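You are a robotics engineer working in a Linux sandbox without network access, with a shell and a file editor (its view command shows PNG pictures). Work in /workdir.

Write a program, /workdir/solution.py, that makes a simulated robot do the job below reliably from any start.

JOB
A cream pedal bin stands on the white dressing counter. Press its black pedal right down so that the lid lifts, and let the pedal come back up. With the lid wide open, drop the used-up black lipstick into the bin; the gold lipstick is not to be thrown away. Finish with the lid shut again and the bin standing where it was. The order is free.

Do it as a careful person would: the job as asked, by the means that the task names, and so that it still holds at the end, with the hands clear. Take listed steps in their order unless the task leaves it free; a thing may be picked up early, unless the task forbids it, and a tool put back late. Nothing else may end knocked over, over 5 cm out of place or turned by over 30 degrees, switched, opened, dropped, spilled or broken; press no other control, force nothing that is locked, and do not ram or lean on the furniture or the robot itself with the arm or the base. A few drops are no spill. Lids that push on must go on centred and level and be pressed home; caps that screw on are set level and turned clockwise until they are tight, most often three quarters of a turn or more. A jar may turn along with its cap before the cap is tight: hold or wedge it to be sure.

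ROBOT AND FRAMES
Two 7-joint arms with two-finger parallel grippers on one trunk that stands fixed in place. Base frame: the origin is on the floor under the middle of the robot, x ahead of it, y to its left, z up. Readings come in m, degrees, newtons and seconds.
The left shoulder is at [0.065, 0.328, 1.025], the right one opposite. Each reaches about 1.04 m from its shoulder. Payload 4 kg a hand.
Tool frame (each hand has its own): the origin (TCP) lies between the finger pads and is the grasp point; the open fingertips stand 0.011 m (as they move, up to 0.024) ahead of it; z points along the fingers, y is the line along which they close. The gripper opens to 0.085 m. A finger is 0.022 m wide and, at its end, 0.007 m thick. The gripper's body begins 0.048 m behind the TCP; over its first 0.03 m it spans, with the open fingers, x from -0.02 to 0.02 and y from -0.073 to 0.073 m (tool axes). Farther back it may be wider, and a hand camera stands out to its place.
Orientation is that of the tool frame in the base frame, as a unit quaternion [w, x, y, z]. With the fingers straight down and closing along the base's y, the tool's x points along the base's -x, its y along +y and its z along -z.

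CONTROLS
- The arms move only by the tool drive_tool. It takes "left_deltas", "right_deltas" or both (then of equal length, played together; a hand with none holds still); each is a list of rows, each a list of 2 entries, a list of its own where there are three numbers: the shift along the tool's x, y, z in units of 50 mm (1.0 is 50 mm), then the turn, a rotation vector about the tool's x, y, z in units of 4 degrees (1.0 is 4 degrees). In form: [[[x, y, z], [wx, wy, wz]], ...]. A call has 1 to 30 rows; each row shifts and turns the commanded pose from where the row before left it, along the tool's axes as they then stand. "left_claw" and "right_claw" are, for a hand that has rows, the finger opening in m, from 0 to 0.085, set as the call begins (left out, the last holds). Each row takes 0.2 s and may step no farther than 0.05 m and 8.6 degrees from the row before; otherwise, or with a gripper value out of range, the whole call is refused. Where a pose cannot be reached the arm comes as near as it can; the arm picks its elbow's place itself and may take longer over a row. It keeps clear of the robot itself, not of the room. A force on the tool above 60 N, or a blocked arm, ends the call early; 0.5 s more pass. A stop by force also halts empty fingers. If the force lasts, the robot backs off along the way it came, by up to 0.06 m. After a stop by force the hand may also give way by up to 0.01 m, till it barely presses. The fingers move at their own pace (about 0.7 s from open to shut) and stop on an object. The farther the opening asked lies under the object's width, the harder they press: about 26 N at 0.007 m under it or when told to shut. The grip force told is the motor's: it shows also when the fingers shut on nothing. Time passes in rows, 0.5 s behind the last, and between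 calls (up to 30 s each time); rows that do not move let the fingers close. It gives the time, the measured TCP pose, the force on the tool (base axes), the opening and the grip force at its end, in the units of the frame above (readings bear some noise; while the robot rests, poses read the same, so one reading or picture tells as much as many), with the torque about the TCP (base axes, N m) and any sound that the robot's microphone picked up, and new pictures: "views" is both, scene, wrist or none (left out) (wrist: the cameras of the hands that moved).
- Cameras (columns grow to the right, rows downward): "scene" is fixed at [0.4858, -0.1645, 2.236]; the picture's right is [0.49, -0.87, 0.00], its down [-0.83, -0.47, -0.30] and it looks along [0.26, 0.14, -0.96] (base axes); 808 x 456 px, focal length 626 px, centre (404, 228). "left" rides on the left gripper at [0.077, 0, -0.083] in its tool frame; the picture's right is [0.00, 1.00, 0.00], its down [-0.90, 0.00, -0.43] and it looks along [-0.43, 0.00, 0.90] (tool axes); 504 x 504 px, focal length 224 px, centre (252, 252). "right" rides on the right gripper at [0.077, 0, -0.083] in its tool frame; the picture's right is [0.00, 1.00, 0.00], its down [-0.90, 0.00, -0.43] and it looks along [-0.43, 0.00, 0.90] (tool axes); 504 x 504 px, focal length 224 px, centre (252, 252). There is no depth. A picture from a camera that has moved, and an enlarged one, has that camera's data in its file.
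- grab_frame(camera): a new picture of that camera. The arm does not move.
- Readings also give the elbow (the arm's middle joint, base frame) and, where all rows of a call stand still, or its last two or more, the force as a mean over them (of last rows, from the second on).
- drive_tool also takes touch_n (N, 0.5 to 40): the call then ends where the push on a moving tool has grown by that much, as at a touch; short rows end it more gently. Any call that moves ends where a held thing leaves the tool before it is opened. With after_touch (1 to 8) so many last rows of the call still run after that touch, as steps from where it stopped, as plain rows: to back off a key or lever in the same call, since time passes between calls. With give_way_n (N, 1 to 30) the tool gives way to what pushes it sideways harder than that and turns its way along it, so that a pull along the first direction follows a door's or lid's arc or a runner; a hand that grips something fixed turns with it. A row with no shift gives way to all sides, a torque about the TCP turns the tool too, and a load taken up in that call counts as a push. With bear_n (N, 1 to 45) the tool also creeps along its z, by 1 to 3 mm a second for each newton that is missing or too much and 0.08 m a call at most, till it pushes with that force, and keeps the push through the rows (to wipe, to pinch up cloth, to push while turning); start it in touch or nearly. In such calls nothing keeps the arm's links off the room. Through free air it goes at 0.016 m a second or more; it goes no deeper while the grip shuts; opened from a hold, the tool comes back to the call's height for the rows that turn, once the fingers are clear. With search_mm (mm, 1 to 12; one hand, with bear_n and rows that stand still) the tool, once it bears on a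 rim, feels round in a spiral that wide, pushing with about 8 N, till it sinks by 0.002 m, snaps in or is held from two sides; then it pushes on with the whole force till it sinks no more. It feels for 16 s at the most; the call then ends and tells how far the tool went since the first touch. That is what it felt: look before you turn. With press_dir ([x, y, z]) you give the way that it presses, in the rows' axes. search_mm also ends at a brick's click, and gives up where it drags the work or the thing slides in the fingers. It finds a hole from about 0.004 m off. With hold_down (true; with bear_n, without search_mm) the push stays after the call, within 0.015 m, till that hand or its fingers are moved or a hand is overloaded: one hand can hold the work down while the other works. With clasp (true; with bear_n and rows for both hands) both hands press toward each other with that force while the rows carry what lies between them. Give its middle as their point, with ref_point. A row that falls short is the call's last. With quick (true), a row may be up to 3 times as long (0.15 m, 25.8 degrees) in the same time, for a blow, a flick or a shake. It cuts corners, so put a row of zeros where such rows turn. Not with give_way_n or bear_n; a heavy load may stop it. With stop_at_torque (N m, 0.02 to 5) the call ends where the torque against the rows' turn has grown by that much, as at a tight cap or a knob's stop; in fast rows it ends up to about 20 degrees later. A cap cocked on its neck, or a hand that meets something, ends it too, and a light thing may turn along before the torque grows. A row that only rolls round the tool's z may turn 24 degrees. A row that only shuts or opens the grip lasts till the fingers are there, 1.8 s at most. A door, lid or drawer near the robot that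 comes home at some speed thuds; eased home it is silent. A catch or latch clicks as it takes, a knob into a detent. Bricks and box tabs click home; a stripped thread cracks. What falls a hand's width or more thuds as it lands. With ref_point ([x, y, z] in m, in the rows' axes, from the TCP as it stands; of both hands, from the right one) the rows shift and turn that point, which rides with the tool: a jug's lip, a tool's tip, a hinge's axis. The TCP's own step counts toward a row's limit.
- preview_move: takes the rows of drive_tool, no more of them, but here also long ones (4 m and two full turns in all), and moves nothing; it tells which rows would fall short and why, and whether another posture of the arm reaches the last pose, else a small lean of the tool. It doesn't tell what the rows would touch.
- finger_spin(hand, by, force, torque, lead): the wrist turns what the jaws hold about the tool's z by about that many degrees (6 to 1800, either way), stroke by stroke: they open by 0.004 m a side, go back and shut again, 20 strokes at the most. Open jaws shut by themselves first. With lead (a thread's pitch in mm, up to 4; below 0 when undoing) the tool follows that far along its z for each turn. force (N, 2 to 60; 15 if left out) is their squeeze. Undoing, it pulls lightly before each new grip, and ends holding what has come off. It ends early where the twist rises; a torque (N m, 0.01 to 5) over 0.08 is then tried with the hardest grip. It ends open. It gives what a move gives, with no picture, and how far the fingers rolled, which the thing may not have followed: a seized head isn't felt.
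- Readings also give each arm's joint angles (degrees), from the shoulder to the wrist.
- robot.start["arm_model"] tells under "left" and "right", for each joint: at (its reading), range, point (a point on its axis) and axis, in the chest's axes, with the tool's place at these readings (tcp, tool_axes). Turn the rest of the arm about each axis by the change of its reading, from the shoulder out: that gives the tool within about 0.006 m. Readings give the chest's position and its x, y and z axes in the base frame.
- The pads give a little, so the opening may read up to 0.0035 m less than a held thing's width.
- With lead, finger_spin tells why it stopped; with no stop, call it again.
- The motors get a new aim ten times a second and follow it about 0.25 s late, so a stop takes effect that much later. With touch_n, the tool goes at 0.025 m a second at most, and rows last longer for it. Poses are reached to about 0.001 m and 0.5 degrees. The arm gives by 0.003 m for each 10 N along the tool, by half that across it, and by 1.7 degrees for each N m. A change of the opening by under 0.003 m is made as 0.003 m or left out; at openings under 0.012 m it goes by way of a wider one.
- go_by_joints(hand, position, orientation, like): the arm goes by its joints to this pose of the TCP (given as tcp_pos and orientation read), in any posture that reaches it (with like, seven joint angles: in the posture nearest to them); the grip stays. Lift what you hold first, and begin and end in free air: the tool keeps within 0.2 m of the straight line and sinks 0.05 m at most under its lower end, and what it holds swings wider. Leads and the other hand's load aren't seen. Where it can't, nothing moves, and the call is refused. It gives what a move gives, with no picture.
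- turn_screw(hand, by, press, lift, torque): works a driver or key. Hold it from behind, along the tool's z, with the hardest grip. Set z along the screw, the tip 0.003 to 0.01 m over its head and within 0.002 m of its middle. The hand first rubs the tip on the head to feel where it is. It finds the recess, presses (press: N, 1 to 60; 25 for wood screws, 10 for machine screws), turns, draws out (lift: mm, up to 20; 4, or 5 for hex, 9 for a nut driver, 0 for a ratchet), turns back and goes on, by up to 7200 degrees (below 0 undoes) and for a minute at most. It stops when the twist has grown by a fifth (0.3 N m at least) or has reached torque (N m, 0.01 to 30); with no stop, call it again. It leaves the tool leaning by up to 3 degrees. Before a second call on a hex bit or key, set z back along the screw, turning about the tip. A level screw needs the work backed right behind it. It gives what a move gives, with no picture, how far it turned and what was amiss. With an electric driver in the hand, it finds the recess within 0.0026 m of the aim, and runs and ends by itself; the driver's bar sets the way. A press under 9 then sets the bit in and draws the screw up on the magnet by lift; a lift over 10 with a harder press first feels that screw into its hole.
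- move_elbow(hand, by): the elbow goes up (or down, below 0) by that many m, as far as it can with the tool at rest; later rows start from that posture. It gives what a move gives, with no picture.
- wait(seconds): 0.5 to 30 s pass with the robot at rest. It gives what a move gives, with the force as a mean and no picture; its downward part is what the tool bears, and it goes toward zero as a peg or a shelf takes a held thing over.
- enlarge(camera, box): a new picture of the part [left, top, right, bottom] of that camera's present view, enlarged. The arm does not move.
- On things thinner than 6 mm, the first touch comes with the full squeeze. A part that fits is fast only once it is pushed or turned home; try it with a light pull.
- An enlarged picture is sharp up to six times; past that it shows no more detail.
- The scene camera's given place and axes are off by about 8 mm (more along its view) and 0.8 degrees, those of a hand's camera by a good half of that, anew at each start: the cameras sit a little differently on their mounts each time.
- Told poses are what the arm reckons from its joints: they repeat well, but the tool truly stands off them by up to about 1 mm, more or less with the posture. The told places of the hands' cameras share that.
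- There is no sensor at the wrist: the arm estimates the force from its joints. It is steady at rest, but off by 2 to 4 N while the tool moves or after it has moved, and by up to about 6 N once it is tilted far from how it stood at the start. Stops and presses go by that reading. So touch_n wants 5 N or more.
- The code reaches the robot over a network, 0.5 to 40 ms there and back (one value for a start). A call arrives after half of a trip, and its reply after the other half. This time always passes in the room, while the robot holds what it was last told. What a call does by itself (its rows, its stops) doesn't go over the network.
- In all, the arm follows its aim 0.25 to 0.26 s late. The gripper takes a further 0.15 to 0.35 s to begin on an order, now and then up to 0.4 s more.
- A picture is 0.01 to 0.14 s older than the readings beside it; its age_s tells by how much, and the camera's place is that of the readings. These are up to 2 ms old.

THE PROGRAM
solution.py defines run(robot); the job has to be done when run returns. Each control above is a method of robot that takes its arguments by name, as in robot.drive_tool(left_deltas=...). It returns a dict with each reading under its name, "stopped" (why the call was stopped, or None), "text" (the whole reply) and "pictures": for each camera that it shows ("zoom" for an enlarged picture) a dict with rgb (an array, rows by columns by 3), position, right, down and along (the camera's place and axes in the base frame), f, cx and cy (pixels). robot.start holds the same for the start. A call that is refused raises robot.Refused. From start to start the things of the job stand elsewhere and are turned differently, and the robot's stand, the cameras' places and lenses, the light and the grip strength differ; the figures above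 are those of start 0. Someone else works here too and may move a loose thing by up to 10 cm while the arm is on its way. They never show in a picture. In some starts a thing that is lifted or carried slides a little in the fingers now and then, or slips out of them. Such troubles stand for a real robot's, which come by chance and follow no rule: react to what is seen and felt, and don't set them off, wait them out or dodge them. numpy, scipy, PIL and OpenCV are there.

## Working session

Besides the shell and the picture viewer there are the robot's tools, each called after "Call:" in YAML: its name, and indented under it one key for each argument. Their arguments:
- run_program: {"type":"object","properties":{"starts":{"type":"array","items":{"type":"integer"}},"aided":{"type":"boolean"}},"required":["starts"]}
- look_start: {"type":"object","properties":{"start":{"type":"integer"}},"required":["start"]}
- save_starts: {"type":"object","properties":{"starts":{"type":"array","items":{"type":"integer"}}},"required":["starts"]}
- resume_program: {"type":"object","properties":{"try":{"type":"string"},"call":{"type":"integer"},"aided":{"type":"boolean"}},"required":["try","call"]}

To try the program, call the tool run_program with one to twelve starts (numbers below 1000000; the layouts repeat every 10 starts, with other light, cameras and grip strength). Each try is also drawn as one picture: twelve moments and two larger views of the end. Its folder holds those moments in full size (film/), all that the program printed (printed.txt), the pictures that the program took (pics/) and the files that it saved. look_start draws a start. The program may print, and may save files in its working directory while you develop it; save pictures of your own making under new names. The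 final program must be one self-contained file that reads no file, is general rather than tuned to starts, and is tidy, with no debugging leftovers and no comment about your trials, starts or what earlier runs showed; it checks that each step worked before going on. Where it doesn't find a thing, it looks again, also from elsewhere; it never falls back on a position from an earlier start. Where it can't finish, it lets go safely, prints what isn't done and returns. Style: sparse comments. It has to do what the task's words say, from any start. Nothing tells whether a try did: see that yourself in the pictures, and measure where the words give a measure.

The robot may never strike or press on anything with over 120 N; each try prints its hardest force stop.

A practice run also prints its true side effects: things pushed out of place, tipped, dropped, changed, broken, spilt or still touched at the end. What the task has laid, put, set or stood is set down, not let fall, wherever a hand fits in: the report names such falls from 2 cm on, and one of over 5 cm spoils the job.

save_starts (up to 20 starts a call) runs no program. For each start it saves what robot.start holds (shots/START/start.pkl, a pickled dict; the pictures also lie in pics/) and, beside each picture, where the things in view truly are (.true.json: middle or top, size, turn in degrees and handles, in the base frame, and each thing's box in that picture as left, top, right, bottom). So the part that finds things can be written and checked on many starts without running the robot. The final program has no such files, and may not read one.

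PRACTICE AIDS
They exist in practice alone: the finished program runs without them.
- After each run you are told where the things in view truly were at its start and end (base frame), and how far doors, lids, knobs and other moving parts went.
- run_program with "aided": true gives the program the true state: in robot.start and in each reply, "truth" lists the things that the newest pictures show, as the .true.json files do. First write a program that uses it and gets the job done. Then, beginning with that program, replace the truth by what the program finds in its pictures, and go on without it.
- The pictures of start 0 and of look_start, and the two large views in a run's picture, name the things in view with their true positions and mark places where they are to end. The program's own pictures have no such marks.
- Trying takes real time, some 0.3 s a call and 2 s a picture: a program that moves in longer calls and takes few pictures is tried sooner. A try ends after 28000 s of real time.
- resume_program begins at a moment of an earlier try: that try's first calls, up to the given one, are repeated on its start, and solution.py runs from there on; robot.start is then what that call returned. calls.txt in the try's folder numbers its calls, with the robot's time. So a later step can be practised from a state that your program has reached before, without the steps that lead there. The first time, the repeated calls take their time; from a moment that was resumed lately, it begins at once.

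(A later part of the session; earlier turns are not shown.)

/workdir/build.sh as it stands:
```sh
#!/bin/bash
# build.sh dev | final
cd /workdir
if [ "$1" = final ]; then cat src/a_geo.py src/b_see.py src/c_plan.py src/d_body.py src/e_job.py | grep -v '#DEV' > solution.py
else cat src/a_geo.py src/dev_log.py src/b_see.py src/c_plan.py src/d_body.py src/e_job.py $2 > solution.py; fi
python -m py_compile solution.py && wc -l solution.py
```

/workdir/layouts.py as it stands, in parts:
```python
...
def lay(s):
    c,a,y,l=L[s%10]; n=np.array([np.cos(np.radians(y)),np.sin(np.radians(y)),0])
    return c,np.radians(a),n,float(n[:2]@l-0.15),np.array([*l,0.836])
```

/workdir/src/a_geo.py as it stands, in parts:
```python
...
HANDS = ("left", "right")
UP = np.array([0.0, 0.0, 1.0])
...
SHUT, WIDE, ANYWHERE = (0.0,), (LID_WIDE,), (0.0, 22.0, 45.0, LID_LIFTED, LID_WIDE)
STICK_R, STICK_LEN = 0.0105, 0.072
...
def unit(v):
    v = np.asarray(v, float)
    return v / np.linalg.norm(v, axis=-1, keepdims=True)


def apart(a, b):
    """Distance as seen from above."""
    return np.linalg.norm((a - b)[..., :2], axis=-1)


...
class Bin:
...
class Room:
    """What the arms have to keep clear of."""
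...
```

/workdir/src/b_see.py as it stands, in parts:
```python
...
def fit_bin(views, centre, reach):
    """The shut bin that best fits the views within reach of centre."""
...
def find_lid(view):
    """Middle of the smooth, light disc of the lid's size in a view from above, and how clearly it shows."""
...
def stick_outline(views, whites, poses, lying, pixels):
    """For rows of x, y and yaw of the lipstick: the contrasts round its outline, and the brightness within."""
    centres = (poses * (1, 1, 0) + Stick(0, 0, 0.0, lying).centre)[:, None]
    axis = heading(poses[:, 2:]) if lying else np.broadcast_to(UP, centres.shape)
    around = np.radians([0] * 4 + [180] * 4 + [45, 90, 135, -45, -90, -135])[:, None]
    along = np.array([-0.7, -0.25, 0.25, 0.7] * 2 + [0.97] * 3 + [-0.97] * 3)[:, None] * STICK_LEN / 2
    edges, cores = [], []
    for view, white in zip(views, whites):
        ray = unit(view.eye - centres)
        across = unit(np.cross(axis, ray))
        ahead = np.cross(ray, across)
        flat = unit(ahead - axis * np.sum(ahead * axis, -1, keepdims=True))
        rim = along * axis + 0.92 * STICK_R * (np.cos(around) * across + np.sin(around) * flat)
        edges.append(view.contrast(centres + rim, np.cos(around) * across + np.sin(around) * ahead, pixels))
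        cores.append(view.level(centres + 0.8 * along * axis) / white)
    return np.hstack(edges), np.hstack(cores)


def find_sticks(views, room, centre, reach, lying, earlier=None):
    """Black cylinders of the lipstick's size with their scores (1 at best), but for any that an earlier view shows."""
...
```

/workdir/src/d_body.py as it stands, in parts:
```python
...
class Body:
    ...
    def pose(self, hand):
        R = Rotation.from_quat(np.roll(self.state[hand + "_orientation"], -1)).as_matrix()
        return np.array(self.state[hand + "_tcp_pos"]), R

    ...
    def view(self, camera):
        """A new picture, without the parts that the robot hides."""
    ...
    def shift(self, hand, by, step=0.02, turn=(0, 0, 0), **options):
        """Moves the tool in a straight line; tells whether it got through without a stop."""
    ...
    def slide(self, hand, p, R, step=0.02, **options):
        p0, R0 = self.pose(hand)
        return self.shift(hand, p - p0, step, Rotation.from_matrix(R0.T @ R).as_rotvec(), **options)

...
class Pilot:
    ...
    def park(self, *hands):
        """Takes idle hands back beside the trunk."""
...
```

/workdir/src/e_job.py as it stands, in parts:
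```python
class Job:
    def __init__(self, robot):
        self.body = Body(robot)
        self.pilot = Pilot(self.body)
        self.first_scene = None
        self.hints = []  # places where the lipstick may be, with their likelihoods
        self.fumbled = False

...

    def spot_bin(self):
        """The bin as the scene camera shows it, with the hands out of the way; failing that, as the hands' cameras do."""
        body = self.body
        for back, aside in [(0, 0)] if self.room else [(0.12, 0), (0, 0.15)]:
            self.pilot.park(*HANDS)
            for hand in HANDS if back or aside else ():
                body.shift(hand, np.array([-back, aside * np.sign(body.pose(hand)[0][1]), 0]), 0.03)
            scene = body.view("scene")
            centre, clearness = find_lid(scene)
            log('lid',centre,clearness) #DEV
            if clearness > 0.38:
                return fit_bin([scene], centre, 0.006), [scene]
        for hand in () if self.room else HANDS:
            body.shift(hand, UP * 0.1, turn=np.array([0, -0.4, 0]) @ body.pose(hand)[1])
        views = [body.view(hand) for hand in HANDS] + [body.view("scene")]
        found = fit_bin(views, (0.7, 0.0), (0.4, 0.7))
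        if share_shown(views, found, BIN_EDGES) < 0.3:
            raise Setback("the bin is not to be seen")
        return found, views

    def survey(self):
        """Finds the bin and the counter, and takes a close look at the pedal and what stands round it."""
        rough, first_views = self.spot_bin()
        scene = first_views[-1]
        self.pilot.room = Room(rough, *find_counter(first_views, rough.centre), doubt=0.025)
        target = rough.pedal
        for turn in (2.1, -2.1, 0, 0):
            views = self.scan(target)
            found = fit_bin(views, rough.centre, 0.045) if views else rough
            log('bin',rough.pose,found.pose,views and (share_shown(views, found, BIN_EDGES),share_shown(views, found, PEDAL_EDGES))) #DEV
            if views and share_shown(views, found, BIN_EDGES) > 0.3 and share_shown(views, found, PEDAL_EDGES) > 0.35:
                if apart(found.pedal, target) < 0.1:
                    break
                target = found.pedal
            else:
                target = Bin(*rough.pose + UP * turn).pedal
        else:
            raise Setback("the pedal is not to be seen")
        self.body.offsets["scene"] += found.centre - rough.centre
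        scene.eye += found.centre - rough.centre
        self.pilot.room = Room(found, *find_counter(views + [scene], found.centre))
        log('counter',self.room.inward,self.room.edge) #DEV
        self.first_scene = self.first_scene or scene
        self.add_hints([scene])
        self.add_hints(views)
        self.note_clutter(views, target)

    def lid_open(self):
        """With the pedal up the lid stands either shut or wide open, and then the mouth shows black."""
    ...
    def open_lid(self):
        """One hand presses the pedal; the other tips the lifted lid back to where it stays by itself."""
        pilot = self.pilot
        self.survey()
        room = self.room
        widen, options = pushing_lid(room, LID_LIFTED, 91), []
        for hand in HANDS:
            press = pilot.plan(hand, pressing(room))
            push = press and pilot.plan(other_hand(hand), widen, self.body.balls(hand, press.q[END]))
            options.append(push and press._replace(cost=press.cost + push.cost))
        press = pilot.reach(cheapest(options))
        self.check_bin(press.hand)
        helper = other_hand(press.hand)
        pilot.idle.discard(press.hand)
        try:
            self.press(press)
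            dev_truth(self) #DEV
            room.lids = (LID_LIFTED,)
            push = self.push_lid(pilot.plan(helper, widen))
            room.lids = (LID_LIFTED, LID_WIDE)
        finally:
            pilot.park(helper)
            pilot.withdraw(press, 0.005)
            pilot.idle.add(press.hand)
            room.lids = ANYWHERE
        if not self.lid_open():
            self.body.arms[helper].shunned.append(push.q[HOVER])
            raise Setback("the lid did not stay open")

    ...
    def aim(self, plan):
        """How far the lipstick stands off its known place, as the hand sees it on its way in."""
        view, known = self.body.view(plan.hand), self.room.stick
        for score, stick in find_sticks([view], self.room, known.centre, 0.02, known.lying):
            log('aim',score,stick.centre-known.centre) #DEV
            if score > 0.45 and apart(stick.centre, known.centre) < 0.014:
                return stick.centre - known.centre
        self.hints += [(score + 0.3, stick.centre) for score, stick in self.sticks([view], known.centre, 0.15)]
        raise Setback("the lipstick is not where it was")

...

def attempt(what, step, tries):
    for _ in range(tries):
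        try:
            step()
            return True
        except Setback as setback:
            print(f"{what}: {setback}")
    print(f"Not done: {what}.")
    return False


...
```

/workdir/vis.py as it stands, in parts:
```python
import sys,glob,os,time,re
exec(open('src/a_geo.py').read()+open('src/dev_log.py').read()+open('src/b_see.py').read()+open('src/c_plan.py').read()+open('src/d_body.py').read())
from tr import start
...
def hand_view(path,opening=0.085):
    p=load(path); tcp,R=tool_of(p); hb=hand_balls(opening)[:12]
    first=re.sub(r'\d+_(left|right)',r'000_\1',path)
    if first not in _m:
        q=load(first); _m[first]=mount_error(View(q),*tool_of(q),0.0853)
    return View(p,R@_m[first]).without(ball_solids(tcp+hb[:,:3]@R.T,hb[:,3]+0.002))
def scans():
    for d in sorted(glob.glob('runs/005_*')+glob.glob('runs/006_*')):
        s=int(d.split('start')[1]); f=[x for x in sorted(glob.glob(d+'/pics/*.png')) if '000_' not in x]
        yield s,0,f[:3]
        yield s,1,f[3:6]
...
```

View /workdir/out/a.png

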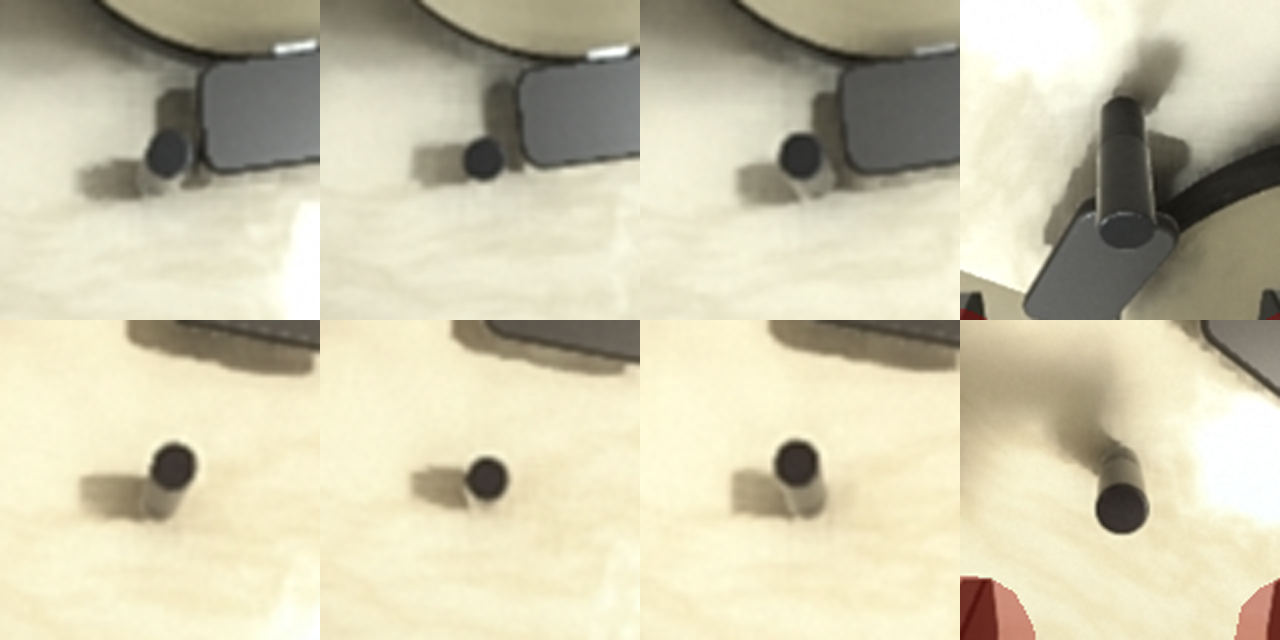

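```bash
cd /workdir && cp -r src src_v1 && python - <<'E'
import re
def sub(f,a,b):
    s=open(f).read(); assert s.count(a)==1,(f,a,s.count(a)); open(f,'w').write(s.replace(a,b))
sub('src/b_see.py','''    along = np.array([-0.7, -0.25, 0.25, 0.7] * 2 + [0.97] * 3 + [-0.97] * 3)[:, None] * STICK_LEN / 2
''','''    shares = np.array([-0.7, -0.25, 0.25, 0.7] * 2 + [0.97] * 3 + [-0.97] * 3)[:, None]
''')
sub('src/b_see.py','''        across = unit(np.cross(axis, ray))
        ahead = np.cross(ray, across)
''','''        # Seen end on, the glossy side mirrors the counter, and only the top is black.
        along = np.where(np.sum(ray * axis, -1, keepdims=True) > 0.94, 0.97, shares) * STICK_LEN / 2
        across = unit(np.cross(axis, ray))
        ahead = np.cross(ray, across)
''')
E
cat layouts.py tr.py dev.py | head -60; ls shots/3; python - <<'E'
import json,glob
for f in glob.glob('/workdir/shots/3/*/*scene*.true.json')+glob.glob('/workdir/shots/3/*scene*.true.json'):
    print(f, open(f).read()[:1500])
E
```

```text
import numpy as np
# bin xy, pedal dir, counter yaw, black lipstick xy (development only)
L={0:((0.796,-0.058),135.6,45,(0.643,0.134)),1:((0.707,-0.073),-178.7,0,(0.75,0.14)),2:((0.666,-0.201),-134.4,-45,(0.912,-0.007)),
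3:((0.667,0.053),143.2,45,(0.573,0.205)),4:((0.665,0.341),-80.7,0,(0.7,0.59)),5:((0.719,-0.17),-128,-45,(0.983,0.064)),
6:((0.811,0.035),132.3,45,(0.643,0.276)),7:((0.528,0.366),-136.2,45,(0.396,0.523)),8:((0.754,-0.199),-129.7,-45,(0.983,-0.007)),9:((0.667,-0.268),-54,-45,(0.841,-0.148))}
def lay(s):
    c,a,y,l=L[s%10]; n=np.array([np.cos(np.radians(y)),np.sin(np.radians(y)),0])
    return c,np.radians(a),n,float(n[:2]@l-0.15),np.array([*l,0.836])
import json,pickle,numpy as np
def truth(s):
    T={}
    for c in ['scene','left','right']:
        for t in json.load(open(f'shots/{s}/pics/000_{c}.true.json'))['things']:
            T[(t['name'],tuple(t['centre']))]=t
    return list(T.values())
def start(s): return pickle.load(open(f'shots/{s}/start.pkl','rb'))
if __name__=='__main__':
  for s in range(20):
    print('---',s, start(s)['pictures']['scene']['position'], start(s)['pictures']['scene']['f'], start(s)['left_tcp_pos'], start(s)['right_tcp_pos'],start(s)['chest position'])
    for t in sorted(truth(s),key=lambda t:t['name']):
        if ('pedal' in t['name'] or 'lipstick'==t['name']): print('  ',{k:v for k,v in t.items() if k not in('box','moves','tilt','now')})
import json,numpy as np,cv2
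from PIL import Image
def load(path):
    path=path[:-4] if path.endswith('.png') else path
    d=json.load(open(path+'.json')); d={k:np.array(v) if isinstance(v,list) else v for k,v in d.items()}
    d['rgb']=np.array(Image.open(path+'.png').convert('RGB')); return d
def proj(pic,X):
    v=np.asarray(X)-pic['position']; z=v@pic['along']
    return np.stack([pic['cx']+pic['f']*(v@pic['right'])/z,pic['cy']+pic['f']*(v@pic['down'])/z],-1)
def ortho(pic,o,ex,ey,xr,yr,res,grid=0.02):
    xs=np.arange(xr[0],xr[1],res); ys=np.arange(yr[0],yr[1],res)
    X=np.array(o)+xs[None,:,None]*np.array(ex)+ys[:,None,None]*np.array(ey)
    uv=(proj(pic,X)-0.5).astype(np.float32)
    im=cv2.remap(pic['rgb'],uv[...,0],uv[...,1],cv2.INTER_CUBIC)
    if grid:
      ov=im.copy()
      for g in np.arange(np.ceil(xr[0]/grid),xr[1]/grid):
        u=int(round((g*grid-xr[0])/res)); cv2.line(ov,(u,0),(u,im.shape[0]),(255,0,0) if g%5==0 else (0,160,255),1)
      for g in np.arange(np.ceil(yr[0]/grid),yr[1]/grid):
        u=int(round((g*grid-yr[0])/res)); cv2.line(ov,(0,u),(im.shape[1],u),(255,0,0) if g%5==0 else (0,160,255),1)
      im=cv2.addWeighted(im,0.6,ov,0.4,0)
    return im
pics
start.pkl
/workdir/shots/3/pics/000_scene.true.json {"time_s": 0.0, "things": [{"name": "pedal", "centre": [0.547, 0.143, 0.839], "handles": [[0.544, 0.145, 0.844]], "moves": "turns", "axis": [-0.6, -0.8, 0.0], "pivot": [0.743, -0.004, 0.836], "now": -0.0, "shut_open": [0.0, 6.0], "box": [360, 299, 386, 344]}, {"name": "pedal bin lid", "centre": [0.666, 0.054, 1.163], "handles": [[0.557, 0.135, 1.151]], "moves": "turns", "axis": [0.6, 0.8, 0.0], "pivot": [0.767, -0.022, 1.149], "now": -0.0, "shut_open": [0.0, 94.0], "box": [365, 195, 526, 334]}, {"name": "lipstick", "centre": [0.573, 0.205, 0.825], "size": [0.021, 0.021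, 0.05], "yaw": 45.0, "tilt": 0, "foot_top_z": [0.8, 0.85]}, {"name": "pedal bin", "centre": [0.667, 0.053, 0.972], "size": [0.25, 0.25, 0.345], "yaw": -127.0, "tilt": 0, "foot_top_z": [0.8, 1.145], "box": [382, 237, 529, 379]}, {"name": "lipstick cap", "centre": [0.474, 0.304, 0.85], "size": [0.021, 0.021, 0.044], "yaw": 45.0, "tilt": 0, "foot_top_z": [0.828, 0.872], "box": [293, 278, 305, 294]}, {"name": "lipstick", "centre": [0.474, 0.304, 0.825], "size": [0.021, 0.021, 0.05], "yaw": 45.0, "tilt": 0, "foot_top_z": [0.8, 0.85], "box": [297, 289, 307, 298]}, {"name": "facial steamer switch", "centre": [0.583, 0.399, 0.873], "handles": [[0.583, 0.399, 0.877]], "moves": "turns", "axis": [0.71, -0.71, 0.0], "pivot": [0.583, 0.399, 0.872], "now": -0.0, "shut_open": [0.0, 14.0], "box": [307, 217, 316, 227]}, {"name": "straightener arm", "centre": [0.316, 0.528, 0.846], "moves": "turns", "axis": [-0.71, 0.71, 0.0], "
```

```bash
cd /workdir && cat > t21.py <<'E'
exec(open('vis.py').read())
def log(*a,**k): pass
def room_of(s):
    c,a,n,e,l=lay(s); return Room(Bin(*c,a),n,e),l
def test(s,fs,op=0.085,reach=0.11,wide=True):
    room,l=room_of(s); room.lids=WIDE if wide else SHUT
    vs=[hand_view(f,op) for f in fs]
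    tilt=np.degrees(np.arccos(unit(vs[0].eye-l)[2]))
    r=sorted(find_sticks(vs,room,l,reach,False),key=lambda t:-t[0])
    print(s,len(fs),'tilt %.0f'%tilt,[('%.2f'%a,((b.centre-l)[:2]*1000).round()) for a,b in r[:3]])
for s,k,fs in scans():
    test(s,fs,wide=False)
for d in sorted(glob.glob('runs/011_*')):
    s=int(d.split('start')[1]); f=[x for x in sorted(glob.glob(d+'/pics/*.png')) if '000_' not in x and 'scene' not in x]
    test(s,f[:3],wide=False); test(s,f[4:7]); test(s,f[7:8],0.07,0.02)
E
python t21.py
```

```text
4 3 tilt 52 []
4 3 tilt 25 [('1.00', array([1., 1.])), ('-0.51', array([  97., -106.]))]
0 3 tilt 16 [('0.88', array([ 2., -1.])), ('-0.06', array([111., -60.]))]
0 3 tilt 16 [('0.92', array([ 1., -1.])), ('0.00', array([-95., 101.])), ('-0.15', array([111., -57.]))]
1 3 tilt 43 [('0.48', array([-5., -3.])), ('0.08', array([22., 19.])), ('-0.03', array([-37., -27.]))]
1 3 tilt 27 [('1.00', array([-3.,  1.])), ('-0.05', array([  34., -105.])), ('-0.48', array([  90., -102.]))]
2 3 tilt 55 []
2 3 tilt 29 [('1.00', array([-5.,  0.]))]
3 3 tilt 27 [('0.86', array([-1.,  1.])), ('-0.12', array([ 97., -19.])), ('-0.16', array([36., -6.]))]
3 3 tilt 27 [('0.80', array([-1.,  0.])), ('0.06', array([ 33., -14.])), ('-0.22', array([101., -16.]))]
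5 3 tilt 56 []
5 3 tilt 36 [('1.00', array([-8.,  5.])), ('0.00', array([63., 96.])), ('-0.03', array([24., -3.]))]
6 3 tilt 21 [('0.92', array([1., 1.]))]
6 3 tilt 22 [('0.89', array([-0.,  0.])), ('0.00', array([-98., 101.])), ('-0.54', array([ 73., -73.]))]
7 3 tilt 39 [('1.00', array([2., 1.])), ('0.00', array([-100.,   77.]))]
7 3 tilt 14 [('0.88', array([ 1., -0.])), ('0.00', array([109., -28.])), ('0.00', array([-98., 100.]))]
8 3 tilt 56 []
8 3 tilt 37 [('1.00', array([ 3., -0.]))]
9 3 tilt 45 []
9 3 tilt 28 [('1.00', array([ 2., -3.]))]
40 3 tilt 12 [('1.00', array([ 2., -0.]))]
40 3 tilt 13 [('1.00', array([ 1., -1.])), ('0.00', array([ 75., -46.])), ('-0.46', array([-104.,  -96.]))]
40 1 tilt 16 [('1.00', array([ 1., -1.]))]
42 3 tilt 55 []
42 3 tilt 30 [('1.00', array([5., 2.]))]
42 1 tilt 28 [('0.99', array([0., 1.]))]
43 3 tilt 16 [('0.97', array([1., 4.])), ('0.00', array([ 59., -24.])), ('-0.05', array([ 96., -20.]))]
43 3 tilt 9 [('0.88', array([-2.,  3.])), ('0.00', array([-102.,  102.])), ('-0.11', array([ 39., -19.]))]
43 1 tilt 40 [('0.58', array([-1., -2.]))]
49 3 tilt 45 []
49 3 tilt 36 [('1.00', array([ 4., -3.])), ('-0.32', array([-43., -91.]))]
49 1 tilt 36 [('1.00', array([ 1., -0.]))]
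```

```bash
cd /workdir && python - <<'E'
def sub(f,a,b):
    s=open(f).read(); assert s.count(a)==1,(f,a,s.count(a)); open(f,'w').write(s.replace(a,b))
J='src/e_job.py'
sub(J,'''        body = self.body
        for back, aside in [(0, 0)] if self.room else [(0.12, 0), (0, 0.15)]:
            self.pilot.park(*HANDS)
            for hand in HANDS if back or aside else ():
                body.shift(hand, np.array([-back, aside * np.sign(body.pose(hand)[0][1]), 0]), 0.03)
            scene = body.view("scene")
            centre, clearness = find_lid(scene)
            log('lid',centre,clearness) #DEV
            if clearness > 0.38:
                return fit_bin([scene], centre, 0.006), [scene]
        for hand in () if self.room else HANDS:
            body.shift(hand, UP * 0.1, turn=np.array([0, -0.4, 0]) @ body.pose(hand)[1])
        views = [body.view(hand) for hand in HANDS] + [body.view("scene")]
''','''        body = self.body
        for aside in (0, 0.15):
            self.stand_back(aside)
            scene = body.view("scene")
            centre, clearness = find_lid(scene)
            log('lid',centre,clearness) #DEV
            if clearness > 0.38:
                return fit_bin([scene], centre, 0.006), [scene]
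        self.stand_back(0, rise=0.15, pitch=0.6)
        views = [body.view(hand) for hand in HANDS] + [body.view("scene")]
''')
sub(J,'''    def spot_bin(self):
''','''    def stand_back(self, aside, rise=0.0, pitch=0.0):
        """Takes the hands out of the scene camera's way, even before anything is known of the room."""
        if self.room:
            return self.pilot.park(*HANDS)
        for hand, (p, R) in self.first_poses.items():
            ahead = Rotation.from_rotvec([0, -pitch, 0]).as_matrix()
            self.body.slide(hand, p + (-0.12, aside * np.sign(p[1]), rise), ahead @ R, 0.03)

    def spot_bin(self):
''')
sub(J,'''        self.first_scene = None
''','''        self.first_poses = {hand: self.body.pose(hand) for hand in HANDS}
        self.first_scene = None
''')
sub(J,'''        self.body.offsets["scene"] += found.centre - rough.centre
        scene.eye += found.centre - rough.centre
''','''        error = found.centre - fit_bin([scene], found.centre, 0.045).centre
        self.body.offsets["scene"] += error
        scene.eye += error
''')
sub(J,'''        pilot = self.pilot
        self.survey()
''','''        pilot = self.pilot
        if self.room and self.room.lids == ANYWHERE and self.lid_open():
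            return
        self.survey()
''')
sub(J,'if score > 0.45 and apart(stick.centre, known.centre) < 0.014','if score > 0.3 and apart(stick.centre, known.centre) < 0.014')
sub(J,'''def attempt(what, step, tries):
    for _ in range(tries):
        try:
            step()
            return True
        except Setback as setback:''','''def attempt(what, step, tries):
    for _ in range(tries):
        try:
            step()
            return True
        except Setback as setback:''')
E
./build.sh dev
```

```text
1249 solution.py
```

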